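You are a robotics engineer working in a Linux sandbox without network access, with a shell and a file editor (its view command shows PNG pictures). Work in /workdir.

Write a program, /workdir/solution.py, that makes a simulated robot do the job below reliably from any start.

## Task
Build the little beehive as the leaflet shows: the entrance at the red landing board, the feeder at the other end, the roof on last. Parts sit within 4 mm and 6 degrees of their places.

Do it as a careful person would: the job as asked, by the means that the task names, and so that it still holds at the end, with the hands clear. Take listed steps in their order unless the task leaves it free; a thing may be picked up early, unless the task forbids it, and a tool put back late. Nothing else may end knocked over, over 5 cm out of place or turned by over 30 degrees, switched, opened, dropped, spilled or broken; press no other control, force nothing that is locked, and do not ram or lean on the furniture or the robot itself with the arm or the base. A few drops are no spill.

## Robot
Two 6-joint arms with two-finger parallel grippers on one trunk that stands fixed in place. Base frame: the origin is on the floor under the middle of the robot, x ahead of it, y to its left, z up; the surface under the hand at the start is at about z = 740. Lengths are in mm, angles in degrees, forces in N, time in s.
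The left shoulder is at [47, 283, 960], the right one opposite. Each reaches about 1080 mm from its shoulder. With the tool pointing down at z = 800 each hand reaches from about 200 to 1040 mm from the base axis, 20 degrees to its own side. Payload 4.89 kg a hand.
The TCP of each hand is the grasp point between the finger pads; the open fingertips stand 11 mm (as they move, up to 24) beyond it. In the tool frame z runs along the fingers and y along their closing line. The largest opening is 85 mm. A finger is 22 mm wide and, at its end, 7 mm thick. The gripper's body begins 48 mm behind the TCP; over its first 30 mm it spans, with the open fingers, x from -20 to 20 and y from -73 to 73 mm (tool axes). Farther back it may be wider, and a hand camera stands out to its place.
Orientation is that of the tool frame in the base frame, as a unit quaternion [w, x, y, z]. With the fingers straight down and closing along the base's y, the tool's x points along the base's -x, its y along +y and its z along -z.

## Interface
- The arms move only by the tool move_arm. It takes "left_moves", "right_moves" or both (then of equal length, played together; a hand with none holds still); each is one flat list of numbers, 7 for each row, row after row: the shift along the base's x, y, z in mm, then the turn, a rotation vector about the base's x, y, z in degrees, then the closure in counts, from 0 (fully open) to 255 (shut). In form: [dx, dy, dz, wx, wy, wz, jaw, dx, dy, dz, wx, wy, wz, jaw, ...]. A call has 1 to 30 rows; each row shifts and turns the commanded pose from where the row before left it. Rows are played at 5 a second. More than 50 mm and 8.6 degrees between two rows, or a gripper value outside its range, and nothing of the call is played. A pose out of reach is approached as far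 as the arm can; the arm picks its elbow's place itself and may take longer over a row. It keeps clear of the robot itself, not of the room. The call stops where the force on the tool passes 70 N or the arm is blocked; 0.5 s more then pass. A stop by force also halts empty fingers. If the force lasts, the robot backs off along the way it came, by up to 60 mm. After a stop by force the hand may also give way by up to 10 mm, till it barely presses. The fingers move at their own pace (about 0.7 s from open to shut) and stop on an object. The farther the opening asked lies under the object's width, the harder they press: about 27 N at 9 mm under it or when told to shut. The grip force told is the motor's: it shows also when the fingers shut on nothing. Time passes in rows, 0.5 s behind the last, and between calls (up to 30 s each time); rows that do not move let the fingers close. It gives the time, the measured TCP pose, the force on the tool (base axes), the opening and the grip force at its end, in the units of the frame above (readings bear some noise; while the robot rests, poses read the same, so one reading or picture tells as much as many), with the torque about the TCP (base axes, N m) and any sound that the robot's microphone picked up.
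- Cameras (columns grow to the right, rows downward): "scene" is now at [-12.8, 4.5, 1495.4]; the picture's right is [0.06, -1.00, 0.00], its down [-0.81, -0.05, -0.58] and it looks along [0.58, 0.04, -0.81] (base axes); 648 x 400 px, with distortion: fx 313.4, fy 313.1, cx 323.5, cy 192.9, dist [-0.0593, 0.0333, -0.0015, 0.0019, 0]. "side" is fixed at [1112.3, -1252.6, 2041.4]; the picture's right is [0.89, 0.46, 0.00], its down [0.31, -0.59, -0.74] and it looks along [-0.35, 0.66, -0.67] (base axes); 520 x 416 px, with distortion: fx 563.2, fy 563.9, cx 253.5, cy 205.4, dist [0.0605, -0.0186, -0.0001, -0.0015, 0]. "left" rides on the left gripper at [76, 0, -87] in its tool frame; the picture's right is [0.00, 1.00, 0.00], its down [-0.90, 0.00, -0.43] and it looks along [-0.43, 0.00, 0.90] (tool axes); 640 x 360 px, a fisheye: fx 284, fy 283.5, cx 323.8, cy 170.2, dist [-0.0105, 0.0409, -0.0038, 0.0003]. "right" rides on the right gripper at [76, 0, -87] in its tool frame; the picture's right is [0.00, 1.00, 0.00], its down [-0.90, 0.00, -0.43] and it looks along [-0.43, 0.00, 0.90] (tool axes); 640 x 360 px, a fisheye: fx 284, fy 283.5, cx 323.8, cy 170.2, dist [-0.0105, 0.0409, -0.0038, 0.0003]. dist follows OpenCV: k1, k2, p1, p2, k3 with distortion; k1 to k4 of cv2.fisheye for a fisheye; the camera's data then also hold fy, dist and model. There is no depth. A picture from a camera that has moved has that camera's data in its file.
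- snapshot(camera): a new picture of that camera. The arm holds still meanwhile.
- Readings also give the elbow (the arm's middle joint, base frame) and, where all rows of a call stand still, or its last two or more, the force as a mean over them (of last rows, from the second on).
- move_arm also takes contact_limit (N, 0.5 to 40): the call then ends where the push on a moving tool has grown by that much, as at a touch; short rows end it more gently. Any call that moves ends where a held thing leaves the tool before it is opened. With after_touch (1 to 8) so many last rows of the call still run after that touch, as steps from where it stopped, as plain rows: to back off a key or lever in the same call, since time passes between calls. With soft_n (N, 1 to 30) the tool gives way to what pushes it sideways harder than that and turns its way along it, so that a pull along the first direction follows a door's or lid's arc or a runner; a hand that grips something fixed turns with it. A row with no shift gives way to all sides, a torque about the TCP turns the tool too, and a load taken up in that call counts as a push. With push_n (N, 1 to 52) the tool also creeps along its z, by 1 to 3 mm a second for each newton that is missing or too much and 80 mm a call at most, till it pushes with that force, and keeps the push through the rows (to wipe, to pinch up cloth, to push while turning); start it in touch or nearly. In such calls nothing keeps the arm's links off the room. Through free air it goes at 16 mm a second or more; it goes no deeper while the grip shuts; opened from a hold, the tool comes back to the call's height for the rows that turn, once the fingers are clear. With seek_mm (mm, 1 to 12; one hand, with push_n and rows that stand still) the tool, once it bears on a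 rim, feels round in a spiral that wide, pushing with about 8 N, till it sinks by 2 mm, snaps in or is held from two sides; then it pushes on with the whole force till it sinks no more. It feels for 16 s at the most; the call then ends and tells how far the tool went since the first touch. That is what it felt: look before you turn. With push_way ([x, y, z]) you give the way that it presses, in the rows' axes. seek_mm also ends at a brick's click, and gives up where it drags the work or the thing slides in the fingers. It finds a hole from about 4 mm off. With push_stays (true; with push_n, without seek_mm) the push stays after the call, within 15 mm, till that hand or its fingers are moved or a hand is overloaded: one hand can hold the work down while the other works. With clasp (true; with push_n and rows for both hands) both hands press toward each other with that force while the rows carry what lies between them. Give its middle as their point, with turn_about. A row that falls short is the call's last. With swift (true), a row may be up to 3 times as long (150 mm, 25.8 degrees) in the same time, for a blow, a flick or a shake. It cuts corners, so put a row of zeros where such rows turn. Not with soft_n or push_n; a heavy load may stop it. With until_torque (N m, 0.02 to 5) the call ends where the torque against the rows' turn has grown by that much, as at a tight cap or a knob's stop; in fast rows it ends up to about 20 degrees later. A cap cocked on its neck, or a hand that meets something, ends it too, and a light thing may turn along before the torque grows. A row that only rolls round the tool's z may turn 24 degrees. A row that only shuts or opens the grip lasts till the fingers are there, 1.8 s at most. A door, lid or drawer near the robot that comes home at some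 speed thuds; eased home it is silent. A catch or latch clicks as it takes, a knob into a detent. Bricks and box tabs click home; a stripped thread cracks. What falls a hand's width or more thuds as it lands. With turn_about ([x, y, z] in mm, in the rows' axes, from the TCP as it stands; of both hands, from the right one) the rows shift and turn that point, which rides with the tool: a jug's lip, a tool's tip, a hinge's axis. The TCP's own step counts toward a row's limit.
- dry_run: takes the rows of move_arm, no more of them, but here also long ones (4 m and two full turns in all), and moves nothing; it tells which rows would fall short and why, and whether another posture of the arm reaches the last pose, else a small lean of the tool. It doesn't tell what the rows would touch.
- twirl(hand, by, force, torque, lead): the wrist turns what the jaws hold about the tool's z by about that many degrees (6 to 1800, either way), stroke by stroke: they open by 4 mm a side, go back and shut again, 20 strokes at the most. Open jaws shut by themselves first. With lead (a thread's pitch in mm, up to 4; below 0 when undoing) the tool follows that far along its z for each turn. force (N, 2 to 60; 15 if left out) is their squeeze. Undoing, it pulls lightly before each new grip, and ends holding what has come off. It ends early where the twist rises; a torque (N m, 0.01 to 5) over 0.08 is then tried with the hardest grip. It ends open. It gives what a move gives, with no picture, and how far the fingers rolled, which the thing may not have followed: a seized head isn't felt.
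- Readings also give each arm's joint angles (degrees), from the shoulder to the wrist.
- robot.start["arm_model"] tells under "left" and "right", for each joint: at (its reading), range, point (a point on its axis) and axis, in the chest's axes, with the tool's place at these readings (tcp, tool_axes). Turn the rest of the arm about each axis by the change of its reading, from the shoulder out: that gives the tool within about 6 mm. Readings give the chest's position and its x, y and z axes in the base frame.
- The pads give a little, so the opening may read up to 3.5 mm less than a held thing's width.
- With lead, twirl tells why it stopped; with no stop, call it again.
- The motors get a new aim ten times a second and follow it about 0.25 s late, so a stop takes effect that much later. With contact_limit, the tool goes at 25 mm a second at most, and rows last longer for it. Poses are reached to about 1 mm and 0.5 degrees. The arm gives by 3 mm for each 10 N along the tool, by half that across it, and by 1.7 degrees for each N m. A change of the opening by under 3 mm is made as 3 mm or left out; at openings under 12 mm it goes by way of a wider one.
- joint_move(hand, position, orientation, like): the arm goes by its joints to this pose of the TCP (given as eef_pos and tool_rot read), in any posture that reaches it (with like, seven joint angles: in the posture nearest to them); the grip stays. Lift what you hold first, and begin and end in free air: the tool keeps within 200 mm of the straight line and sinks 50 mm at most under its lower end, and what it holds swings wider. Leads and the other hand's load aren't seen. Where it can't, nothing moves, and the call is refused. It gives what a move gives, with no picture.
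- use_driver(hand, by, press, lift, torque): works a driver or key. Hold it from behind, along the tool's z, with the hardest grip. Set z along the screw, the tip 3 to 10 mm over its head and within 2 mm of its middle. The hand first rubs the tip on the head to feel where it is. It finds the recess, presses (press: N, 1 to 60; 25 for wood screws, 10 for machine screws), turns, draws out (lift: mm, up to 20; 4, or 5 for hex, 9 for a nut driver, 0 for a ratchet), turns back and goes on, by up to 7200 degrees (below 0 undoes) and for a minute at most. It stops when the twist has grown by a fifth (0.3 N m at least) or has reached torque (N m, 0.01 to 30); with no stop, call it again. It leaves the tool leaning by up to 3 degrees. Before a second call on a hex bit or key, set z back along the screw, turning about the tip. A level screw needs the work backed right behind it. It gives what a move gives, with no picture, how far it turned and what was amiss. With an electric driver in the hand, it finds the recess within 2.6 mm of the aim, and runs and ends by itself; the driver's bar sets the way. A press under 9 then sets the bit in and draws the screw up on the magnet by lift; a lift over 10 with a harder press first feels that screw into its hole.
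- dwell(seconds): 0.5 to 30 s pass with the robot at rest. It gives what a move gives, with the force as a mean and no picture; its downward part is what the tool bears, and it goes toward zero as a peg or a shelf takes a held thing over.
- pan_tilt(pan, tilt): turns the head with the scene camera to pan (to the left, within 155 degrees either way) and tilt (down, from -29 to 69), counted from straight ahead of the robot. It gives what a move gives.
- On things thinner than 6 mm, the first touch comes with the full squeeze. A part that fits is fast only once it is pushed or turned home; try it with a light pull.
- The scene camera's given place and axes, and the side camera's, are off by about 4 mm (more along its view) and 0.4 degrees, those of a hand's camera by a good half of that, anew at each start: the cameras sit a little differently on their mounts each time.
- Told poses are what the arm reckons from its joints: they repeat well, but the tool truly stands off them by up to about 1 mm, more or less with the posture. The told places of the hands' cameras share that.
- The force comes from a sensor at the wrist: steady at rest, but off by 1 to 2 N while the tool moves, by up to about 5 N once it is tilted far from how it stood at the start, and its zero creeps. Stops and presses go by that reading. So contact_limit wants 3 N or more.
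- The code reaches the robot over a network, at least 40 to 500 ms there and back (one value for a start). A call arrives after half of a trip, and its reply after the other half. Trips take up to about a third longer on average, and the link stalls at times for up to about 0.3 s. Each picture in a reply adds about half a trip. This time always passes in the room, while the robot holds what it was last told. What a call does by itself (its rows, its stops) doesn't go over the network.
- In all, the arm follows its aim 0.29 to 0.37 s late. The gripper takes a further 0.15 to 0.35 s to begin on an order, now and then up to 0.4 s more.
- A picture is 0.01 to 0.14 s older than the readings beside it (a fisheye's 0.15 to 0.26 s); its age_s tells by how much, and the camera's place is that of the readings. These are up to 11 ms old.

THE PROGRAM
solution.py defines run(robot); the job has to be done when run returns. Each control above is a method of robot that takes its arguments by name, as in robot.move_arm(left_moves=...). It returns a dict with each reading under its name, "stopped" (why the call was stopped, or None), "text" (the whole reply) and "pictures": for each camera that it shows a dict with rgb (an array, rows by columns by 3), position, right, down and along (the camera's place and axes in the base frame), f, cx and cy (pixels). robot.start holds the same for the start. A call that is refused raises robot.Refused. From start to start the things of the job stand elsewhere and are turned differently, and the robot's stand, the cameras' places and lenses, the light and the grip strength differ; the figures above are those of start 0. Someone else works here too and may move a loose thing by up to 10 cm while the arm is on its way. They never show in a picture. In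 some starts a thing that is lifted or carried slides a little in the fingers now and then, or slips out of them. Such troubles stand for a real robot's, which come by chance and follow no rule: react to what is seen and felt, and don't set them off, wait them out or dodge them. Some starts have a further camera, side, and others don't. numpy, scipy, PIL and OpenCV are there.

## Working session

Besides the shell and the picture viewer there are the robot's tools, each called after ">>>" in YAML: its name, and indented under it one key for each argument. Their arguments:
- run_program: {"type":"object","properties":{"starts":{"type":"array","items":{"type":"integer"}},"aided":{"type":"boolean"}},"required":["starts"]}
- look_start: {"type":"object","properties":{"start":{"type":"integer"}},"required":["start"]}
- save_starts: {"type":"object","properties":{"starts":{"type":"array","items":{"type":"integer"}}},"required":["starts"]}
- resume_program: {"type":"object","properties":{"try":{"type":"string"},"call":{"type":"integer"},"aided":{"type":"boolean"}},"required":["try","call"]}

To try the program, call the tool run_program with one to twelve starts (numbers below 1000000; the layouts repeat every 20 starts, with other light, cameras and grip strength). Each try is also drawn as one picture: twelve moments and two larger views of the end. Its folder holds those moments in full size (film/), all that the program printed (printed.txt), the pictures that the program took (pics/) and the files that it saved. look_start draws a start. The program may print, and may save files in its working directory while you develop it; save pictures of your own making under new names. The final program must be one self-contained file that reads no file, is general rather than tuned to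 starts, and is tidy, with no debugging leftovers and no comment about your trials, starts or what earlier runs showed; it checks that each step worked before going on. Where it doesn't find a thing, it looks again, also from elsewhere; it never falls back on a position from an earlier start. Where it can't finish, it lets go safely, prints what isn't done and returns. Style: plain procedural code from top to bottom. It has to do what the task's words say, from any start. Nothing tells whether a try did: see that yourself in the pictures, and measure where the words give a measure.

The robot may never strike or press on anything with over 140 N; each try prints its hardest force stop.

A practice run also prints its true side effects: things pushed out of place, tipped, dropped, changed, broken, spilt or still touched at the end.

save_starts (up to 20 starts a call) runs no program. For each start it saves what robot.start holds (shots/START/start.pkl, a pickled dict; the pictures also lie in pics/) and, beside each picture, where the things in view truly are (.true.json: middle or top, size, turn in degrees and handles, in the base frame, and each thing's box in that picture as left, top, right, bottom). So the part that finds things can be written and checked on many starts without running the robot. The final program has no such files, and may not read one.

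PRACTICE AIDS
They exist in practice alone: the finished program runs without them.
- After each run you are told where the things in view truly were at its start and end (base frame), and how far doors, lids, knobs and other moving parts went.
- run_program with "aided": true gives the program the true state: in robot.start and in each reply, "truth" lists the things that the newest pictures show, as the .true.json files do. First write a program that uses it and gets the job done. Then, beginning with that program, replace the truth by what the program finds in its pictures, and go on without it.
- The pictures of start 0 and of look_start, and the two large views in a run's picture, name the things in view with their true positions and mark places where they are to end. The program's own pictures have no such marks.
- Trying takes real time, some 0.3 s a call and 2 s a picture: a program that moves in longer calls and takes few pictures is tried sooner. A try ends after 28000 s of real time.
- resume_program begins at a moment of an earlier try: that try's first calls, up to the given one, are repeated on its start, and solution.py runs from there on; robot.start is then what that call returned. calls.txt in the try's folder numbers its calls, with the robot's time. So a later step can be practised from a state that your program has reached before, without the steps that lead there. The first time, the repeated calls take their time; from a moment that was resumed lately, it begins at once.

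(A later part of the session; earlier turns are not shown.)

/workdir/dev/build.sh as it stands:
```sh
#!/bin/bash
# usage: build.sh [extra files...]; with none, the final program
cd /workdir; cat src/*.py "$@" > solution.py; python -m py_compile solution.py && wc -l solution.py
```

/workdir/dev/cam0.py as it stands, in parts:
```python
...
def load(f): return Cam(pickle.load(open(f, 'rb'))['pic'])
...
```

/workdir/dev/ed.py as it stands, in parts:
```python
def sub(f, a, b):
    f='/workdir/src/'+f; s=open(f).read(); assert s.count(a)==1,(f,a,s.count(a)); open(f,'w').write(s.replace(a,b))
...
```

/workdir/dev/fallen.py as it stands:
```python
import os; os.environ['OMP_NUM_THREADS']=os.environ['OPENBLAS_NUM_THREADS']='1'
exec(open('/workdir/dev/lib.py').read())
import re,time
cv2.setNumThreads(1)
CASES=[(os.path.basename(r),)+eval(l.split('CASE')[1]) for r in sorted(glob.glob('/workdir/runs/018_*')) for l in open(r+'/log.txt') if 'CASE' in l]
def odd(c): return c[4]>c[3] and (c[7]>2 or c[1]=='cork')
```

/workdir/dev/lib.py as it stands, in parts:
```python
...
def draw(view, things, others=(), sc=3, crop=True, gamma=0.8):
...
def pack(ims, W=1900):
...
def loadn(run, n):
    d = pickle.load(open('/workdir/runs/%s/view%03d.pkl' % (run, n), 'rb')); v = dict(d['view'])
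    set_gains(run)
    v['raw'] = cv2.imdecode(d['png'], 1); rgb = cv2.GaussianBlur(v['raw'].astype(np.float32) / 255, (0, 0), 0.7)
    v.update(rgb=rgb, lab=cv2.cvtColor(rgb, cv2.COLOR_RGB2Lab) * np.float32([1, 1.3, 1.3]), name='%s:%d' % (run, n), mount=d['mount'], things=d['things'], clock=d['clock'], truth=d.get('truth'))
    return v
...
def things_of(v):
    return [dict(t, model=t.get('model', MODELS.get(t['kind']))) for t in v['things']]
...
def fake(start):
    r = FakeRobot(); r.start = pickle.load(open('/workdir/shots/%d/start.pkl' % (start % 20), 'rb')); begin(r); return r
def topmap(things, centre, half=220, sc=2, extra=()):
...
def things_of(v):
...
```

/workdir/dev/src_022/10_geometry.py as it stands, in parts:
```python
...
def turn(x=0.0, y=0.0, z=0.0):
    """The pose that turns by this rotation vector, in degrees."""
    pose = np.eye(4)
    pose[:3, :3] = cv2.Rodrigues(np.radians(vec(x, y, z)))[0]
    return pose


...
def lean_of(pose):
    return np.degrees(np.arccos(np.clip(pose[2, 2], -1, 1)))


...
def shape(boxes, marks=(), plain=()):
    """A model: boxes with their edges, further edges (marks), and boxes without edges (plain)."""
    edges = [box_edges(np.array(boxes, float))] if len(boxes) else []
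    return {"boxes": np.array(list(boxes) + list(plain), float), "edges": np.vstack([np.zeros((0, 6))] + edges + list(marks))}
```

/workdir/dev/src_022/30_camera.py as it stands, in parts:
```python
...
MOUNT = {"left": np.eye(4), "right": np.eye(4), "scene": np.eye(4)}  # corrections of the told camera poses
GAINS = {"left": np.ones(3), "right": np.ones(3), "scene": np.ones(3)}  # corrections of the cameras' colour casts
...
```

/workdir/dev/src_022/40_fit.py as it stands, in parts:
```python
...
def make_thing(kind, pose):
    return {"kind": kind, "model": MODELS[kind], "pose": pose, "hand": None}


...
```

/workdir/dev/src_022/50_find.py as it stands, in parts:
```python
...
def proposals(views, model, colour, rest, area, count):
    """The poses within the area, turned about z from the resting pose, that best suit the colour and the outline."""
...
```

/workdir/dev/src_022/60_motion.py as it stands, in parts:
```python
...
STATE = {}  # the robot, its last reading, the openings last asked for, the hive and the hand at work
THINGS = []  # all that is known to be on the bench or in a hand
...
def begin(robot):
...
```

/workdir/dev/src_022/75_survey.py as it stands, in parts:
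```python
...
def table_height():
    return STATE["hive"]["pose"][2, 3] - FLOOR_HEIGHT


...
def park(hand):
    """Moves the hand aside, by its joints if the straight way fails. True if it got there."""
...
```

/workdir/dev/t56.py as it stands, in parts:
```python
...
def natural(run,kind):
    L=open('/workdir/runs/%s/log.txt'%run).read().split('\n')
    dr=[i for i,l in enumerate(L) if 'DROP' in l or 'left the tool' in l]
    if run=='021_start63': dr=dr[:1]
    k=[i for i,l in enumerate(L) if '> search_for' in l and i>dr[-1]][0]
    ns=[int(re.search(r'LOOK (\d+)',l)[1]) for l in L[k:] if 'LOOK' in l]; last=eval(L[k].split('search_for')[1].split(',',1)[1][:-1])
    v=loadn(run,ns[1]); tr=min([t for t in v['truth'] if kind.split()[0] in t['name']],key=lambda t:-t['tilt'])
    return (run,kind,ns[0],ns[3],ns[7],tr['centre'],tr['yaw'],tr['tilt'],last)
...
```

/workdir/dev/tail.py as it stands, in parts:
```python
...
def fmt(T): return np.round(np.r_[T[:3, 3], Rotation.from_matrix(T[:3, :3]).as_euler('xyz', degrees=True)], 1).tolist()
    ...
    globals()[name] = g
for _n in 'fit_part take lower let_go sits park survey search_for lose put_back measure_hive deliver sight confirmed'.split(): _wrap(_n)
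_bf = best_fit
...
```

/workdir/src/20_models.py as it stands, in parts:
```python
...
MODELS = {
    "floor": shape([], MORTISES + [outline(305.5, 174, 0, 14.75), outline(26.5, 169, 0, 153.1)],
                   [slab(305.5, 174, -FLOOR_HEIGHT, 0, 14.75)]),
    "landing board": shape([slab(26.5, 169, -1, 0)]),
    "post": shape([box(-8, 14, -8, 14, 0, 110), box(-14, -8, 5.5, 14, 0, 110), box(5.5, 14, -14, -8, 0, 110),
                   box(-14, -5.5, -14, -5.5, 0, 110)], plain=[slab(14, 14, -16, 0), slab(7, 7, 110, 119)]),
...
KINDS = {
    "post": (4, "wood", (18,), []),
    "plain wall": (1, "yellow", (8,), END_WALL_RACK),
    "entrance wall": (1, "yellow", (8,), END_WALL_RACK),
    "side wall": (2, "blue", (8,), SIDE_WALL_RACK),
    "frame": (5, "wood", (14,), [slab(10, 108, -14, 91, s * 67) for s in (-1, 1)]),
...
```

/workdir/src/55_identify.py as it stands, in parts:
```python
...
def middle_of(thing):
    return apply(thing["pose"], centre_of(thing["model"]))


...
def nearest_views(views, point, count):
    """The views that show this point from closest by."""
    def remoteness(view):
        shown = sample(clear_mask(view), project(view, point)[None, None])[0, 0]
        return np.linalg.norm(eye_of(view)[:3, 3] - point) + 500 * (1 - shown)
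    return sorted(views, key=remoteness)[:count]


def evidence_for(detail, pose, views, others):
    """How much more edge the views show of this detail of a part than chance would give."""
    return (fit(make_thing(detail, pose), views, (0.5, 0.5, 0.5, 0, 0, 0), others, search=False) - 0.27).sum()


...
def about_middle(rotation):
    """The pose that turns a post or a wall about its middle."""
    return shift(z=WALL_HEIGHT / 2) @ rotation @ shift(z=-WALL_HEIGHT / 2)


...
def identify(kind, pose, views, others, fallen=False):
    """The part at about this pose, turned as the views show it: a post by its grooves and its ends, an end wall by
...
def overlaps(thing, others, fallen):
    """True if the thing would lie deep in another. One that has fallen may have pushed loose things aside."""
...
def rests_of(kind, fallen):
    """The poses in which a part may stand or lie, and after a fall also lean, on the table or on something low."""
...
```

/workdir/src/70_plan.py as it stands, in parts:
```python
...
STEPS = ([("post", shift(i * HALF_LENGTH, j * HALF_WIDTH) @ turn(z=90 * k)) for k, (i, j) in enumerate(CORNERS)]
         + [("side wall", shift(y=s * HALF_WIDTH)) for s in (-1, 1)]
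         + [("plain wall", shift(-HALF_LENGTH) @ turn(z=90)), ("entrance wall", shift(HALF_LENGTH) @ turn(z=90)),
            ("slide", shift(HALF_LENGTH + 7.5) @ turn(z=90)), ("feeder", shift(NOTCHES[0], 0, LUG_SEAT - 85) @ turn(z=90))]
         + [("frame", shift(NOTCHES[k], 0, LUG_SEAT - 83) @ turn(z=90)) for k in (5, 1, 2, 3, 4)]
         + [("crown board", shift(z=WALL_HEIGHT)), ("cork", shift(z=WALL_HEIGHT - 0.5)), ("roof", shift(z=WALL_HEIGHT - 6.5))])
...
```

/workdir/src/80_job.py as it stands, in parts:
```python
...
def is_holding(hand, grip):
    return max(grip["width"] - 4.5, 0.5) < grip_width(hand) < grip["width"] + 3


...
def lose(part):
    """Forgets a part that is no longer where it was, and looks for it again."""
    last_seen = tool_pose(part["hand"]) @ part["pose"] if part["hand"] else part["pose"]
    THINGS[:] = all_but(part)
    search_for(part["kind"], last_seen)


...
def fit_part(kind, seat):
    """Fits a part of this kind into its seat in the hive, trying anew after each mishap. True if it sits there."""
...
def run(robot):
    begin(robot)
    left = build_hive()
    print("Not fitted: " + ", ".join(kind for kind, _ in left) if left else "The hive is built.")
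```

```bash
cd /workdir; diff dev/src_022/55_identify.py src/55_identify.py; diff dev/src_022/20_models.py src/20_models.py; cat dev/ev.py; cat dev/dv.py
```

```text
14,15c14,17
<     """The pose in which a part with this attitude just touches the table."""
<     return shift(z=-apply(attitude, corners_of(MODELS[kind]["boxes"]))[:, 2].min()) @ attitude
---
>     """The pose in which a part with this attitude just touches the table, its middle over the origin."""
>     corners = apply(attitude, corners_of(MODELS[kind]["boxes"]))
>     x, y, _ = apply(attitude, centre_of(MODELS[kind]))
>     return shift(-x, -y, -corners[:, 2].min()) @ attitude
71a74,90
> def about_middle(rotation):
>     """The pose that turns a post or a wall about its middle."""
>     return shift(z=WALL_HEIGHT / 2) @ rotation @ shift(z=-WALL_HEIGHT / 2)
> 
> 
> def end_wall_at(pose, views, others, fallen):
>     """The end wall at this pose, told by the entrance's rails and notch, which also show its way round. The plain
>     wall looks the same upside down; if it has toppled, its foot is taken to be the rim that is nearer to its rack."""
>     poses = [pose @ about_middle(turn(y=over)) @ turn(z=yaw) for over in ((0, 180) if fallen else (0,)) for yaw in (0, 180)]
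>     evidence = [evidence_for("rails", pose, views, others)
>                 + (evidence_for("notch", pose, views, others) if lean_of(pose) > 45 else 0) for pose in poses]
>     if max(evidence) > 25:
>         return make_thing("entrance wall", poses[np.argmax(evidence)])
>     racks = [other["pose"] @ shift(z=-20) for other in others if other.get("holds") == "plain wall"]
>     return make_thing("plain wall", min(poses, key=lambda pose: sum(distance(pose, rack) for rack in racks) + pose[2, 3]))
> 
> 
74c93
<     its rails. A part that has fallen may lean any way."""
---
>     its sides. A part that has fallen may lean any way."""
76c95,100
<     variants = [make_thing(kind, pose @ turn(z=yaw)) for yaw in ((0, 90, 180, 270) if kind == "post" else (0,))]
---
>     is_end_wall, turns = kind in ("plain wall", "entrance wall"), [turn()]
>     if kind == "post":
>         turns = [turn(z=yaw) for yaw in (0, 90, 180, 270)]
>     if is_end_wall and fallen:
>         turns = [about_middle(turn(y=angle)) for angle in (0, 90)]
>     variants = [make_thing(kind, pose @ rotation) for rotation in turns]
82,83c106
<         end_for_end = shift(z=WALL_HEIGHT) @ turn(*(180 * unit(vec(1, 1, 0))))
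<         thing["pose"] = max(thing["pose"], thing["pose"] @ end_for_end,
---
>         thing["pose"] = max(thing["pose"], thing["pose"] @ about_middle(turn(*(180 * unit(vec(1, 1, 0))))),
85,88c108,109
<     if kind in ("plain wall", "entrance wall"):
<         poses = [thing["pose"] @ turn(z=yaw) for yaw in (0, 180)]
<         evidence = [evidence_for("rails", pose, views, others) for pose in poses]
<         thing.update(make_thing("entrance wall" if max(evidence) > 25 else "plain wall", poses[np.argmax(evidence)]))
---
>     if is_end_wall:
>         thing.update(end_wall_at(thing["pose"], views, others, fallen))
106c127
<                   for tilt in TILTS.get(kind, ()) for height in ((0, 11, 22) if fallen else (0,))]
---
>                   for tilt in TILTS.get(kind, ()) for height in ((0, 11, 22, 33) if fallen else (0,))]
138,139c159,160
<     return [dict(make_thing("rack", upright(part["pose"])), model=shape([], plain=KINDS[part["kind"]][3])) for part in parts
<             if KINDS[part["kind"]][3] and abs(part["pose"][2, 3] - table - KINDS[part["kind"]][2][0]) < 4]
---
>     return [dict(make_thing("rack", upright(part["pose"])), model=shape([], plain=KINDS[part["kind"]][3]), holds=part["kind"])
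>             for part in parts if KINDS[part["kind"]][3] and abs(part["pose"][2, 3] - table - KINDS[part["kind"]][2][0]) < 4]
13a14,15
> END_WALL_RACK, SIDE_WALL_RACK = ([slab(length, 46, -8, 0)] + [slab(16, 8, 0, 24, i * peg, j * 10) for i, j in CORNERS]
>                                  for length, peg in ((140, 46), (278, 97)))
29a32,33
>     "notch": shape([], [line(a, b) for y in (-5, 5) for a, b in (((-17, y, 0), (-17, y, 11)), ((-17, y, 11), (17, y, 11)),
>                                                                ((17, y, 11), (17, y, 0)))], [slab(117, 10, 11, WALL_HEIGHT)]),
54,56c58,60
<     "plain wall": (1, "yellow", (8,), [slab(140, 46, -8, 0)] + [slab(16, 28, 0, 32, s * 47) for s in (-1, 1)]),
<     "entrance wall": (1, "yellow", (8,), [slab(140, 46, -8, 0)] + [slab(16, 28, 0, 32, s * 47) for s in (-1, 1)]),
<     "side wall": (2, "blue", (8,), [slab(278, 46, -8, 0)] + [slab(16, 28, 0, 32, s * 98) for s in (-1, 1)]),
---
>     "plain wall": (1, "yellow", (8,), END_WALL_RACK),
>     "entrance wall": (1, "yellow", (8,), END_WALL_RACK),
>     "side wall": (2, "blue", (8,), SIDE_WALL_RACK),
67c71
<          "plain wall": ((12, 0), (28, 0), (0, 14), (0, 28)), "slide": ((56.6, 0), (38, 0), (20, 0))}
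---
>          "plain wall": ((12, 0), (28, 0), (72, 0), (90, 0), (0, 14), (0, 28)), "slide": ((56.6, 0), (38, 0), (20, 0))}
import sys,re
# events of a run: retries, losses, loose fits adopted
for run in sys.argv[1:]:
    L=open('/workdir/runs/%s/log.txt'%run).read().split('\n'); print('#',run,L[-2][7:]); out=[]; cur=None
    for i,l in enumerate(L):
        t=l[7:].strip()
        if t.startswith('> fit_part'): cur=[t[12:].split(',')[0]+'@'+l[:6].strip()]; out.append(cur)
        if cur is None: cur=['pre']; out.append(cur)
        if t.startswith('height'): cur.append('h%.1f'%float(t.split()[1])+('/%s'%t.split()[3] if len(t.split())>3 and float(t.split()[3])>1.5 else ''))
        elif t.startswith('DROP'): cur.append('DROP')
        elif t.startswith('< confirmed False'): cur.append('unconf')
        elif t.startswith('< choose None'): cur.append('NOOPT')
        elif t.startswith('> lose'): cur.append('LOSE')
        elif t.startswith('> put_back'): cur.append('PUTBACK')
        elif re.match(r'< (take|sits|sight|lower|search_for) False',t): cur.append(t.split()[1].upper()+'-F')
        elif 'SHORT' in t: cur.append('SHORT')
        elif 'STOP' in t and ' cl' not in t[:20]: cur.append('STOP(%s)'%t.split('STOP')[1][:70])
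    print(' | '.join(' '.join(c) for c in out))
import sys
exec(open('/workdir/dev/lib.py').read())
# dv.py run scale n... : each view with the things as the program knew them just after it
run=sys.argv[1]; sc=float(sys.argv[2]); ims=[]
for n in sys.argv[3:]:
    v=loadn(run,int(n)); MOUNT.update(v['mount']); th=things_of(v)
    ims.append(draw(v,[t for t in th if t['kind'] not in('table','rack') and t['hand'] in (None,v['camera'])],th,sc=sc,crop=False))
cv2.imwrite('/workdir/v/a.png',pack(ims,1930))
```

```bash
cd /workdir; cat > dev/t57.py <<'EOF'
exec(open('/workdir/dev/t56.py').read().split("def gdesc")[0])
def one(i):
    c=CASES[i]; hv=[loadn(c[0],n) for n in range(c[2],c[3])]; vs=[loadn(c[0],n) for n in range(c[3],c[4])]; fake(int(c[0].split('start')[1])); MOUNT.update(hv[0]['mount']); THINGS[:]=things_of(hv[0])
    hive=STATE['hive']=[t for t in THINGS if t['kind']=='floor'][0]; x,y=c[8][:2]; kind=c[1]; area=((x-200,x+200),(y-200,y+200),table_height())
    s='%d %s\n'%(i,c)
    sought="plain wall" if kind=="entrance wall" else kind
    for rest in rests_of(sought,True):
        P=proposals(hv,MODELS[sought],KINDS[kind][1],rest,area,10); k=0
        for j,(sc,p) in enumerate(P):
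            t=make_thing(sought,p); d=np.linalg.norm(middle_of(t)-c[5]); ov=overlaps(t,THINGS,True)
            if d<25:
                q=identify(sought,p,nearest_views(hv,middle_of(t),5),THINGS,True)
                s+='  rest lean %.0f z %.0f: #%d/%d sc %.2f d %.0f ov %d -> m %.2f d %.0f lean %.0f ov %d\n'%(lean_of(rest),rest[2,3],j,k,sc,d,ov,q['match'],np.linalg.norm(middle_of(q)-c[5]),lean_of(q['pose']),overlaps(q,THINGS,True))
            k+=not ov
    return s
if __name__=='__main__':
    from multiprocessing import Pool
    for s in Pool().imap(one,[int(a) for a in sys.argv[1:]],1): print(s,flush=True)
EOF
time python dev/t57.py 0 45 19 67
```

```text
0 ('018_start13', 'post', 21, 24, 27, [220.0, 90.0, 764.0], -119.0, 75, [271.1, 55.9, 757.3])
  rest lean 78 z 14: #3/1 sc 0.21 d 2 ov 0 -> m 0.38 d 1 lean 75 ov 0
  rest lean 78 z 25: #4/2 sc 0.19 d 11 ov 0 -> m 0.38 d 1 lean 75 ov 0
  rest lean 90 z 14: #4/0 sc 0.23 d 15 ov 0 -> m 0.32 d 12 lean 76 ov 0
  rest lean 90 z 25: #4/0 sc 0.21 d 2 ov 0 -> m 0.38 d 1 lean 75 ov 0
  rest lean 90 z 36: #5/4 sc 0.19 d 12 ov 0 -> m 0.31 d 4 lean 83 ov 0
  rest lean 90 z 47: #8/6 sc 0.14 d 22 ov 0 -> m 0.23 d 15 lean 86 ov 0
  rest lean 102 z 37: #0/0 sc 0.23 d 7 ov 0 -> m 0.38 d 1 lean 75 ov 0
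  rest lean 102 z 48: #2/1 sc 0.19 d 14 ov 0 -> m 0.38 d 1 lean 75 ov 0
  rest lean 102 z 59: #8/6 sc 0.13 d 24 ov 0 -> m 0.19 d 15 lean 84 ov 0

45 ('018_start5', 'post', 29, 32, 36, [305.0, 149.0, 760.0], 180.0, 102, [370.1, 130.2, 757.3])
  rest lean 78 z 14: #3/0 sc 0.17 d 7 ov 0 -> m 0.24 d 1 lean 102 ov 0
  rest lean 78 z 25: #8/0 sc 0.12 d 17 ov 0 -> m 0.16 d 3 lean 104 ov 0
  rest lean 90 z 14: #5/0 sc 0.16 d 10 ov 0 -> m 0.19 d 5 lean 100 ov 0
  rest lean 90 z 25: #6/0 sc 0.15 d 7 ov 0 -> m 0.24 d 1 lean 102 ov 0
  rest lean 90 z 36: #6/3 sc 0.13 d 16 ov 0 -> m 0.19 d 5 lean 94 ov 0
  rest lean 102 z 37: #4/0 sc 0.17 d 6 ov 0 -> m 0.24 d 1 lean 102 ov 0
  rest lean 102 z 48: #6/0 sc 0.12 d 17 ov 0 -> m 0.24 d 2 lean 103 ov 0

19 ('018_start19', 'post', 29, 32, 36, [394.0, 137.0, 814.0], -88.0, 23, [369.3, 130.3, 757.7])
  rest lean 0 z 18: #3/0 sc 0.25 d 22 ov 0 -> m 0.31 d 19 lean 2 ov 0
  rest lean 13 z 39: #9/7 sc 0.09 d 22 ov 0 -> m 0.06 d 23 lean 10 ov 0
  rest lean 78 z 47: #5/3 sc 0.14 d 25 ov 0 -> m 0.21 d 20 lean 84 ov 0
  rest lean 102 z 70: #4/2 sc 0.14 d 19 ov 0 -> m 0.21 d 20 lean 84 ov 0

67 ('020_start11', 'side wall', 70, 73, 77, [544.0, 417.0, 777.0], -97.0, 90, [502.5, 109.7, 913.7, 0.2, 0.1, -89.9])

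real	0m20.160s
user	0m31.514s
sys	0m0.964s
```

```bash
cd /workdir; python - <<'EOF'
import re
s=open('dev/lib.py').read()
s=s.replace("begin(r); return r","g = dict(GAINS); begin(r); GAINS.update(g); return r")
open('dev/lib.py','w').write(s)
EOF
time python dev/t57.py 0 45 ; grep -n "search_for\|left the tool\|DROP\|< find \|< confirmed" runs/020_start11/log.txt | cut -c1-220 | tail -20
```

```text
0 ('018_start13', 'post', 21, 24, 27, [220.0, 90.0, 764.0], -119.0, 75, [271.1, 55.9, 757.3])
  rest lean 78 z 14: #0/0 sc 0.32 d 2 ov 0 -> m 0.56 d 1 lean 75 ov 0
  rest lean 78 z 25: #0/0 sc 0.27 d 11 ov 0 -> m 0.56 d 1 lean 75 ov 0
  rest lean 78 z 36: #2/1 sc 0.21 d 22 ov 0 -> m 0.36 d 14 lean 85 ov 0
  rest lean 90 z 14: #0/0 sc 0.33 d 15 ov 0 -> m 0.47 d 12 lean 76 ov 0
  rest lean 90 z 25: #0/0 sc 0.33 d 2 ov 0 -> m 0.56 d 1 lean 75 ov 0
  rest lean 90 z 36: #0/0 sc 0.30 d 11 ov 0 -> m 0.59 d 1 lean 75 ov 0
  rest lean 90 z 47: #0/0 sc 0.23 d 22 ov 0 -> m 0.42 d 15 lean 86 ov 0
  rest lean 102 z 37: #0/0 sc 0.34 d 7 ov 0 -> m 0.56 d 1 lean 75 ov 0
  rest lean 102 z 48: #0/0 sc 0.29 d 14 ov 0 -> m 0.56 d 1 lean 75 ov 0
  rest lean 102 z 59: #3/1 sc 0.21 d 24 ov 0 -> m 0.36 d 15 lean 84 ov 0

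45 ('018_start5', 'post', 29, 32, 36, [305.0, 149.0, 760.0], 180.0, 102, [370.1, 130.2, 757.3])
  rest lean 78 z 14: #0/0 sc 0.35 d 7 ov 0 -> m 0.51 d 1 lean 102 ov 0
  rest lean 78 z 25: #0/0 sc 0.26 d 17 ov 0 -> m 0.46 d 4 lean 94 ov 0
  rest lean 90 z 14: #0/0 sc 0.38 d 8 ov 0 -> m 0.49 d 6 lean 100 ov 0
  rest lean 90 z 25: #0/0 sc 0.34 d 7 ov 0 -> m 0.48 d 5 lean 100 ov 0
  rest lean 90 z 36: #0/0 sc 0.29 d 16 ov 0 -> m 0.33 d 12 lean 94 ov 0
  rest lean 102 z 37: #0/0 sc 0.36 d 6 ov 0 -> m 0.55 d 1 lean 102 ov 0
  rest lean 102 z 48: #0/0 sc 0.26 d 17 ov 0 -> m 0.55 d 2 lean 103 ov 0

615: 705.3    > search_for (side wall, [489.1, 424.2, 776.3, 89.2, -0.1, 83.1])
624: 724.1     < find (side wall[489.6, 424.8, 775.9, 89.5, 0.3, 82.8]m0.48)
636: 757.3     < confirmed True
637: 757.3    < search_for True
642: 757.3    > search_for (side wall, [489.1, 424.3, 776.5, 89.3, -0.2, 83.1])
651: 776.4     < find (side wall[489.8, 424.6, 775.5, 89.4, 0.2, 82.9]m0.49)
663: 809.5     < confirmed True
664: 809.5    < search_for True
669: 809.5    > search_for (side wall, [489.0, 424.4, 776.3, 89.3, -0.2, 83.1])
678: 828.5     < find (side wall[489.6, 424.8, 775.2, 88.9, 0.3, 82.8]m0.50)
690: 861.5     < confirmed True
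691: 861.5    < search_for True
696: 861.5    > search_for (side wall, [489.0, 424.4, 776.4, 89.3, -0.2, 83.1])
705: 880.4     < find (side wall[489.7, 424.9, 775.4, 89.1, 0.4, 82.8]m0.49)
717: 912.7     < confirmed True
718: 912.7    < search_for True
723: 912.7    > search_for (side wall, [489.2, 424.3, 776.4, 89.2, -0.2, 83.1])
732: 931.6     < find (side wall[489.7, 424.8, 776.1, 89.6, 0.2, 82.8]m0.50)
744: 962.6     < confirmed True
745: 962.6    < search_for True
real	0m14.507s
user	0m22.933s
sys	0m0.872s
```

```bash
cd /workdir; python - <<'EOF'
s=open('dev/t56.py').read()
s=s.replace("if '> search_for' in l and i>dr[-1]][0]","if '> search_for' in l and i>dr[-1]][-1 if run[:3]=='020' else 0]")
open('dev/t56.py','w').write(s)
EOF
time python dev/t56.py
```

```text
Traceback (most recent call last):
  File "/workdir/dev/t56.py", line 13, in <module>
    CASES+=[natural(*a) for a in (('022_start63','plain wall'),('021_start63','post'),('020_start11','side wall'),('020_start4','side wall'),('020_start6','side wall'),('020_start7','side wall'),('020_start9','side wall'))]
            ~~~~~~~^^^^
  File "/workdir/dev/t56.py", line 11, in natural
    return (run,kind,ns[0],ns[3],ns[7],tr['centre'],tr['yaw'],tr['tilt'],last)
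                                 ~~^^^
IndexError: list index out of range

real	0m2.094s
user	0m1.901s
sys	0m0.188s
```

```bash
cd /workdir; python - <<'EOF'
s=open('dev/t56.py').read()
s=s.replace("k=[i for i,l in enumerate(L) if '> search_for' in l and i>dr[-1]][-1 if run[:3]=='020' else 0]","k=[i for i,l in enumerate(L) if '> search_for' in l and i>dr[-1]][0]\n    if run[:3]=='020': k=[i for i,l in enumerate(L) if '> search_for' in l and sum('LOOK' in m for m in L[i:i+24])>=7 and sum('LOOK' in m for m in L[i:])>7][-1]")
open('dev/t56.py','w').write(s)
EOF
time python dev/t56.py
```

```text
Traceback (most recent call last):
  File "/workdir/dev/t56.py", line 14, in <module>
    CASES+=[natural(*a) for a in (('022_start63','plain wall'),('021_start63','post'),('020_start11','side wall'),('020_start4','side wall'),('020_start6','side wall'),('020_start7','side wall'),('020_start9','side wall'))]
            ~~~~~~~^^^^
  File "/workdir/dev/t56.py", line 10, in natural
    ns=[int(re.search(r'LOOK (\d+)',l)[1]) for l in L[k:] if 'LOOK' in l]; last=eval(L[k].split('search_for')[1].split(',',1)[1][:-1])
                                                                                     ~~~~~~~~~~~~~~~~~~~~~~~~~~~~~~~~~~~~~~~~^^^
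IndexError: list index out of range

real	0m3.821s
user	0m3.440s
sys	0m0.368s
```

```bash
cd /workdir; for s in 11 4 6 7 9; do echo == $s; grep -n "search_for\|left the tool\|DROP\|< find \|< confirmed" runs/020_start$s/log.txt | cut -c1-150 | tail -7; done
```

```text
== 11
705: 880.4     < find (side wall[489.7, 424.9, 775.4, 89.1, 0.4, 82.8]m0.49)
717: 912.7     < confirmed True
718: 912.7    < search_for True
723: 912.7    > search_for (side wall, [489.2, 424.3, 776.4, 89.2, -0.2, 83.1])
732: 931.6     < find (side wall[489.7, 424.8, 776.1, 89.6, 0.2, 82.8]m0.50)
744: 962.6     < confirmed True
745: 962.6    < search_for True
== 4
595: 754.2     < find (side wall[745.9, 324.3, 772.0, 69.6, 0.2, 90.0]m0.69)
607: 787.1     < confirmed True
608: 787.1    < search_for True
613: 787.1    > search_for (side wall, [745.8, 324.4, 772.4, 69.1, 0.0, 90.0])
622: 806.5     < find (side wall[746.0, 324.4, 772.2, 69.6, 0.0, 90.0]m0.68)
634: 839.1     < confirmed True
635: 839.1    < search_for True
== 6
641: 848.8     < find (side wall[553.9, 352.6, 766.9, 89.9, -7.9, 83.0]m0.60)
653: 882.5     < confirmed True
654: 882.5    < search_for True
659: 882.5    > search_for (side wall, [553.8, 352.9, 768.5, 90.7, -7.9, 83.0])
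668: 902.2     < find (side wall[553.6, 352.8, 768.4, 91.4, -7.9, 82.8]m0.61)
680: 934.7     < confirmed True
681: 934.7    < search_for True
== 7
605: 767.5      < find (side wall[561.5, 218.9, 747.5, -5.2, 0.0, 90.1]m0.54, side wall[595.9, 220.0, 747.3, 12.8, 7.8, -80.0]m0.43)
617: 797.0      < confirmed True
618: 797.0     < search_for True
643: 827.5     > search_for (side wall, [561.4, 219.5, 748.6, -5.1, -0.2, 90.1])
652: 844.3      < find (side wall[561.0, 218.8, 747.5, -5.0, 0.2, 90.0]m0.53)
664: 873.7      < confirmed True
665: 873.7     < search_for True
== 9
658: 765.1     < search_for False
661: 765.1   > search_for (side wall)
682: 798.3    < find (side wall[708.7, 316.5, 746.1, 5.4, 0.0, 89.9]m0.39)
696: 837.3    < confirmed False
718: 872.6    < find (side wall[709.0, 316.6, 745.9, 5.4, -0.0, 89.9]m0.40)
732: 919.2    < confirmed False
733: 919.2   < search_for False
```

```bash
cd /workdir; python - <<'EOF'
s=open('dev/t56.py').read()
s=s.replace("if '> search_for' in l and sum('LOOK' in m for m in L[i:i+24])>=7 and sum('LOOK' in m for m in L[i:])>7][-1]","if '> search_for (side wall, ' in l and sum('LOOK' in m for m in L[i:i+24])>=7 and sum('LOOK' in m for m in L[i:])>7][-1]")
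s=s.replace(",('020_start9','side wall'))]",")]")
open('dev/t56.py','w').write(s)
EOF
time python dev/t56.py
```

```text
0 018_start13 post tilt 75 yaw -119.0 (31s) [0.59>0.51 post off 1 lean 75 yaw -119] | l hand-tilt 18>0 w28 lean 90 | DIRECT l hand-tilt 30>60 w28 3s
8 018_start15 post tilt 97 yaw -32.0 (31s) [0.50>0.50 post off 0 lean 97 yaw -32] | l hand-tilt 12>0 w28 lean 90 | DIRECT l hand-tilt 30>60 w28 3s
15 018_start18 post tilt 90 yaw 176.0 (28s) [0.55>0.49 post off 1 lean 90 yaw 180] | STUCK 3s
45 018_start5 post tilt 102 yaw 180.0 (28s) [0.55>0.55 post off 1 lean 101 yaw 180] | l hand-tilt 17>0 w28 lean 90 | DIRECT r hand-tilt 45>45 w28 3s
19 018_start19 post tilt 23 yaw -88.0 (29s) [0.41>0.07 post off 160 lean 18 yaw 2][0.38>0.04 post off 198 lean 90 yaw 1][0.36>0.05 post off 179 lean 91 yaw -2][0.32>0.17 post off 98 lean 13 yaw 1]
10 018_start15 plain wall tilt 87 yaw -72.0 (24s) [0.74>0.54 plain off 1 lean 86 yaw -72] | l hand-tilt 39>45 slant lean 90 | l hand-tilt 45>45 w10 lean 0 | DIRECT l hand-tilt 0>0 w10 4s
11 018_start15 side wall tilt 111 yaw -94.0 (7s) [0.45>0.42 side  off 1 lean 111 yaw 86] | l hand-tilt 41>0 slant lean 90 | l hand-tilt 45>45 w10 lean 0 | DIRECT l hand-tilt 0>0 w10 7s
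17 018_start18 entrance wall tilt 74 yaw -90.0 (14s) [0.54>0.49 entra off 1 lean 74 yaw -90] | DIRECT r hand-tilt 74>0 w10 0s
27 018_start2 entrance wall tilt 87 yaw -97.0 (27s) [0.76>0.58 plain off 4 lean 86 yaw -97] | l hand-tilt 32>45 slant lean 0 | DIRECT r hand-tilt 0>0 w10 1s
34 018_start3 entrance wall tilt 93 yaw -131.0 (25s) [0.64>0.57 entra off 1 lean 92 yaw -130] | l hand-tilt 38>0 slant lean 0 | DIRECT l hand-tilt 0>0 w10 1s
54 018_start6 entrance wall tilt 86 yaw -97.0 (25s) [0.75>0.56 entra off 1 lean 86 yaw -97] | l hand-tilt 45>0 slant lean 90 | l hand-tilt 45>45 w10 lean 0 | DIRECT l hand-tilt 0>0 w10 4s
61 018_start7 entrance wall tilt 86 yaw -70.0 (24s) [0.74>0.64 entra off 0 lean 86 yaw -70] | l hand-tilt 31>0 slant lean 0 | DIRECT r hand-tilt 0>0 w10 1s
65 022_start63 plain wall tilt 88 yaw -80.0 (28s) [0.69>0.58 plain off 1 lean 87 yaw 100] | l hand-tilt 44>45 slant lean 0 | DIRECT l hand-tilt 0>0 w10 1s
66 021_start63 post tilt 15 yaw -78.0 (30s) [0.49>0.54 post off 1 lean 15 yaw -79] | r hand-tilt 75>0 w28 lean 90 | DIRECT r hand-tilt 30>60 w28 4s
67 020_start11 side wall tilt 90 yaw -97.0 (8s) [0.49>0.47 side  off 1 lean 89 yaw 83] | l hand-tilt 29>60 w18 lean 0 | DIRECT l hand-tilt 0>0 w10 2s
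68 020_start4 side wall tilt 69 yaw -90.0 (8s) [0.69>0.60 side  off 0 lean 69 yaw 90] | l hand-tilt 1>70 w18 lean 0 | DIRECT l hand-tilt 0>0 w10 2s
69 020_start6 side wall tilt 91 yaw -97.0 (8s) [0.61>0.52 side  off 1 lean 91 yaw 83] | l hand-tilt 61>30 w18 lean 0 | DIRECT l hand-tilt 0>0 w10 2s
70 020_start7 side wall tilt 28 yaw -80.0 (6s) [0.54>0.42 side  off 41 lean 5 yaw 90][0.51>0.39 side  off 1 lean 28 yaw -80] | l hand-tilt 9>30 w18 lean 0 | DIRECT l hand-tilt 0>0 w10 2s
real	3m52.827s
user	7m26.470s
sys	0m4.846s
```

```bash
cd /workdir; cat > dev/t58.py <<'EOF'
exec(open('/workdir/dev/t56.py').read().split("def gdesc")[0])
def one(i):
    c,th=pickle.load(open('/tmp/case%d.pkl'%i,'rb')); hv=[loadn(c[0],n) for n in range(c[2],c[3])]; vs=[loadn(c[0],n) for n in range(c[3],c[4])]; fake(int(c[0].split('start')[1])); MOUNT.update(hv[0]['mount']); THINGS[:]=th[:-1]
    q=th[-1]; s='%d %s %s\n'%(i,c[1],fmt(q['pose']))
    for views in (hv,vs+hv[:1]):
      for r in (0,90):
        pose=q['pose']@about_middle(turn(y=r))
        poses = [pose @ about_middle(turn(y=over)) @ turn(z=yaw) for over in (0, 180) for yaw in (0, 180)]
        s+='   '+' '.join('%.0f/%.0f'%(evidence_for('rails',p,views,THINGS),evidence_for('notch',p,views,THINGS)) for p in poses)+'\n'
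    if i==27: cv2.imwrite('/workdir/v/a.png',pack([draw(v,[q],THINGS,sc=2.5) for v in vs+hv[:1]]))
    return s
for a in sys.argv[1:]: print(one(int(a)))
EOF
python dev/t58.py 27 17 34 54 61 10 65
```

```text
27 entrance wall [545.5, 146.47, 775.37, 86.04, -0.5, -97.48]
   -0/38 -68/38 2/-26 -61/-26
   -5/-25 -77/-25 -3/-25 -81/-25
   -5/22 -95/22 4/-34 -116/-34
   10/-29 -106/-29 2/-38 -121/-38

17 entrance wall [569.1, 169.83, 803.15, 6.02, 73.54, -90.33]
   65/0 -12/0 -36/0 -10/0
   -19/-1 -39/-2 -13/12 1/12
   70/15 -51/15 -63/-25 -73/-25
   -72/-26 -103/-26 -50/-10 -58/-10

34 entrance wall [428.46, 195.49, 776.79, -92.43, 2.99, -130.49]
   103/36 17/36 -84/-19 -0/-19
   -55/-25 16/-25 -56/-17 -0/-17
   177/55 -6/55 -147/-36 -2/-36
   -112/-36 -6/-36 -105/-34 0/-34

54 entrance wall [548.45, 247.45, 774.77, 85.6, -0.55, -97.09]
   -0/37 -70/37 2/-26 -56/-26
   -5/-25 -70/-25 -3/-25 -76/-25
   -15/13 -123/12 6/-39 -144/-39
   3/-39 -129/-39 6/-44 -134/-44

61 entrance wall [537.15, 148.85, 777.39, 85.91, 0.97, -70.03]
   -0/38 -68/38 6/-25 -57/-25
   -3/-25 -73/-25 -0/-25 -71/-25
   -0/44 -90/45 7/-35 -94/-35
   2/-29 -114/-29 -6/-37 -81/-37

10 plain wall [684.3, 395.98, 775.99, 86.27, 1.26, -71.92]
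   -0/-21 -65/-21 1/-25 -60/-25
   -3/-25 -75/-25 -4/-25 -73/-25
   -3/-35 -120/-35 1/-36 -124/-36
   -6/-40 -147/-40 13/-42 -97/-42

65 plain wall [480.12, 359.13, 765.6, 87.42, -13.23, 100.4]
   18/-31 -38/-31 -0/-19 -91/-19
   -0/-19 -77/-19 7/-32 -92/-32
   5/-40 -98/-40 7/-38 -133/-38
   -2/-35 -124/-35 -0/-46 -144/-46
```

View /workdir/v/a.png

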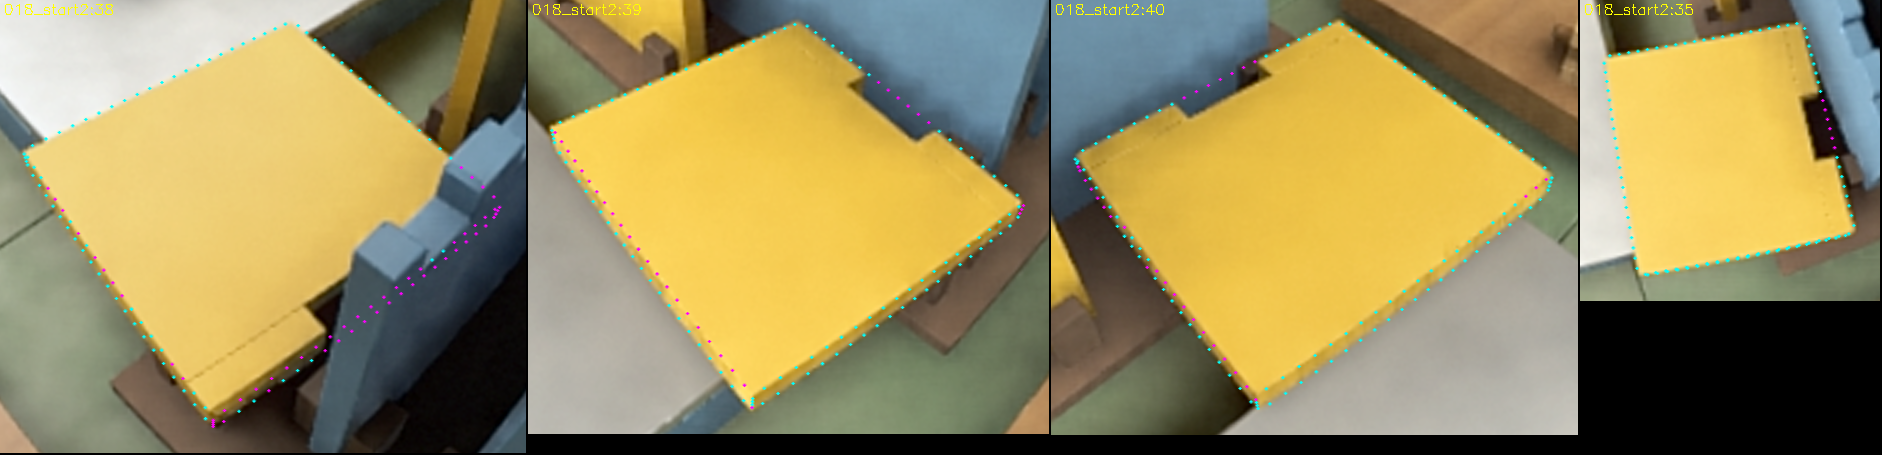

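```bash
cd /workdir; python - <<'EOF'
import sys; sys.path.insert(0,'dev')
from ed import *
sub('55_identify.py' if False else 'src/55_identify.py','''    evidence = [evidence_for("rails", pose, views, others)
                + (evidence_for("notch", pose, views, others) if lean_of(pose) > 45 else 0) for pose in poses]
    if max(evidence) > 25:
        return make_thing("entrance wall", poses[np.argmax(evidence)])
''','''    rails = [evidence_for("rails", pose, views, others) for pose in poses]
    notch = [evidence_for("notch", pose, views, others) if lean_of(pose) > 45 else 0 for pose in poses]
    if max(rails) > 25 or max(notch) > 0:
        return make_thing("entrance wall", poses[np.argmax(np.add(rails, notch))])
''')
EOF
cat dev/ed.py; grep -n "max(notch)" src/*.py; ls dev/x*.py; grep -l "resum\|pickle.load\|_pk.load" dev/x*.py dev/tail*.py; for f in dev/x5*.py dev/x6*.py; do echo "== $f"; cat $f; done 2>/dev/null | head -80; sed -n 172,178p runs/022_start63/calls.txt | cut -c1-200
```

```text
def sub(f, a, b):
    f='/workdir/src/'+f; s=open(f).read(); assert s.count(a)==1,(f,a,s.count(a)); open(f,'w').write(s.replace(a,b))
def func(f, name, new):
    """replace the def (up to the next top-level blank pair)"""
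    f='/workdir/src/'+f; s=open(f).read(); i=s.index('def %s('%name); j=s.find('\n\n\n',i); j=len(s) if j<0 else j+3
    open(f,'w').write(s[:i]+(new.strip('\n')+'\n\n\n' if new else '')+s[j:])
dev/x1.py
dev/x2.py
dev/x3.py
dev/x4.py
dev/x4a.py
dev/x4b.py
== dev/x5*.py
== dev/x6*.py
172 424.9 s move_arm
173 426.8 s move_arm
174 429.0 s move_arm
175 429.1 s snapshot
176 436.1 s move_arm
177 436.3 s snapshot
178 440.4 s move_armTraceback (most recent call last):
  File "<stdin>", line 3, in <module>
  File "/workdir/dev/ed.py", line 2, in sub
    f='/workdir/src/'+f; s=open(f).read(); assert s.count(a)==1,(f,a,s.count(a)); open(f,'w').write(s.replace(a,b))
                           ~~~~^^^
FileNotFoundError: [Errno 2] No such file or directory: '/workdir/src/src/55_identify.py'
```

```bash
cd /workdir; python - <<'EOF'
import sys; sys.path.insert(0,'dev')
from ed import *
sub('55_identify.py','''    evidence = [evidence_for("rails", pose, views, others)
                + (evidence_for("notch", pose, views, others) if lean_of(pose) > 45 else 0) for pose in poses]
    if max(evidence) > 25:
        return make_thing("entrance wall", poses[np.argmax(evidence)])
''','''    rails = [evidence_for("rails", pose, views, others) for pose in poses]
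    notch = [evidence_for("notch", pose, views, others) if lean_of(pose) > 45 else 0 for pose in poses]
    if max(rails) > 25 or max(notch) > 0:
        return make_thing("entrance wall", poses[np.argmax(np.add(rails, notch))])
''')
EOF
sed -i "s/'fit_part take lower/'set_anew fit_part take lower/" dev/tail.py
cat > dev/x5.py <<'EOF'


# ---- resume hook: _RESUME = (run, view, first step, last step, working hand)
def build_hive():
    run_, n, first, last, hand = _RESUME
    d = _pk.load(open('/workdir/runs/%s/view%03d.pkl' % (run_, n), 'rb'))
    rb = STATE['robot']
    if 'arm_model' not in rb.start: rb.start['arm_model'] = _pk.load(open('/workdir/shots/%d/start.pkl' % (int(run_.split('start')[1]) % 20), 'rb'))['arm_model']
    MOUNT.update(d['mount']); GAINS.update(d['gains']); _N[0] = 200
    THINGS[:] = [dict(t, model=t.get('model', MODELS.get(t['kind']))) for t in d['things']]
    STATE['hive'] = hive = THINGS[0]; STATE['working'] = hand
    for t in THINGS:
        if t['kind'] == 'rack' and 'holds' not in t:
            w = np.ptp(t['model']['boxes'][0, 0]); y = t['pose'][1, 3] - hive['pose'][1, 3]
            t['holds'] = 'side wall' if w > 200 else 'frame' if w < 100 else 'plain wall' if y > 310 else 'entrance wall'
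            t['model'] = shape([], plain=KINDS[t['holds']][3])
    for t in [t for t in THINGS if t['hand']]:
        STATE['opening'][t['hand']] = 0
        if not is_holding(t['hand'], t['grip']): lose(t)
    done = first
    while done < last and fit_part(*STEPS[done]): done += 1
    park(STATE['working'])
    return STEPS[done:]
EOF
grep -n "LOOK\|fit_part\|left the tool\|> lose" runs/022_start63/log.txt | sed -n '55,80p' | cut -c1-200
```

```text
407: 365.3    LOOK 44 left 
419: 381.2      LOOK 45 left TRUE notched side wall off [-0.4, 0.2, 1.0] yaw -179.8 tilt 0
428: 384.6      LOOK 46 left TRUE notched side wall off [0.1, -0.0, 1.4] yaw -179.7 tilt 0
438: 390.9      LOOK 47 left TRUE notched side wall off [0.2, 0.3, 1.6] yaw -179.7 tilt 1
455: 406.1    LOOK 48 left 
463: 406.1  < fit_part True
464: 406.1  > fit_part (plain wall, [-118.0, 0.0, 0.0, 0.0, 0.0, 90.0])
469: 414.6    LOOK 49 left 
479: 429.0     . 174 l 24  [467.2, 377.8, 1005.5] err [31.8, 249.2, -0.5] [0.1, -0.1, -86.3] F [0.1, 0.6, -0.1] [-0.09, 0.02, 0.01] w 0.0 24.0 STOP row 8 (left hand): the held thing left the tool; the
481: 429.0      LOOK 50 left TRUE plain end wall off [66.7, -8.0, -194.3] yaw -172.6 tilt 92
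486: 429.0    > lose (plain wall[0.2, 0.0, 93.2, 180.0, 0.0, -0.0]m0.67)
489: 436.1      LOOK 51 left 
491: 440.4      LOOK 52 left 
493: 444.7      LOOK 53 left 
499: 462.1       LOOK 54 left 
501: 467.0       LOOK 55 left 
503: 471.9       LOOK 56 left 
505: 476.8       LOOK 57 left 
513: 487.8       LOOK 58 left 
515: 492.7       LOOK 59 left 
517: 497.6       LOOK 60 left 
519: 502.5       LOOK 61 left 
527: 513.5       LOOK 62 left 
529: 518.4       LOOK 63 left 
531: 523.3       LOOK 64 left 
533: 528.2       LOOK 65 left 
```

```bash
cd /workdir; echo '_RESUME = ("022_start63", 50, 6, 9, "left")' > dev/x5a.py; dev/build.sh dev/tail.py dev/x5.py dev/x5a.py
```

```text
1709 solution.py
```

>>> resume_program:
  try: "022_start63"
  call: 174
  aided: true

```text
start 63: the program ran to its end; ended at 915 s after 164 calls; force stops 0; side effects: none; picture: runs/023_start63/film.png
truly, at the start (base frame, mm): grooved post middle [270.0, 130.0, 810.0], turned -90.0 degrees; grooved post middle [270.0, 72.0, 810.0], turned -90.0 degrees; grooved post middle [270.0, 14.0, 810.0], turned -90.0 degrees; grooved post middle [270.0, -44.0, 810.0], turned -90.0 degrees; notched side wall middle [552.0, 318.0, 803.0], turned -90.0 degrees; notched side wall middle [510.0, 318.0, 803.0], turned -90.0 degrees; plain end wall middle [468.0, 388.0, 803.0], turned -90.0 degrees; entrance wall middle [463.0, 248.0, 803.0], turned -90.0 degrees; entrance slide middle [270.0, -86.0, 781.0], turned 0.0 degrees; syrup feeder middle [502.0, -225.0, 799.0], turned -90.0 degrees; comb frame middle [502.0, -261.0, 800.0], turned -90.0 degrees; comb frame middle [502.0, -297.0, 800.0], turned -90.0 degrees; comb frame middle [502.0, -333.0, 800.0], turned -90.0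 degrees; comb frame middle [502.0, -369.0, 800.0], turned -90.0 degrees; comb frame middle [502.0, -405.0, 800.0], turned -90.0 degrees; crown board middle [295.0, -348.0, 752.0], turned -93.0 degrees
truly, at the end (base frame, mm): grooved post middle [502.0, -108.0, 816.0], turned -93.0 degrees; grooved post middle [368.0, 128.0, 815.0], turned 90.0 degrees; grooved post middle [502.0, 128.0, 815.0], turned 0.0 degrees; grooved post middle [368.0, -108.0, 816.0], turned -178.0 degrees; notched side wall middle [368.0, 11.0, 819.0], turned -90.0 degrees; notched side wall middle [503.0, 11.0, 819.0], turned -90.0 degrees; plain end wall middle [434.0, 128.0, 819.0], turned 0.0 degrees; entrance wall middle [435.0, -112.0, 819.0], turned 0.0 degrees; entrance slide middle [434.0, -124.0, 787.0], turned 0.0 degrees; syrup feeder middle [502.0, -225.0, 799.0], turned -90.0 degrees; comb frame middle [502.0, -261.0, 800.0], turned -90.0 degrees; comb frame middle [502.0, -297.0, 800.0], turned -90.0 degrees; comb frame middle [502.0, -333.0, 800.0], turned -90.0 degrees; comb frame middle [502.0, -369.0, 800.0], turned -90.0 degrees; comb frame middle [502.0, -405.0, 800.0], turned -90.0 degrees; crown board middle [295.0, -348.0, 752.0], turned -93.0 degrees
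Not fitted: feeder, frame, frame, frame, frame, frame, crown board, cork, roof
```

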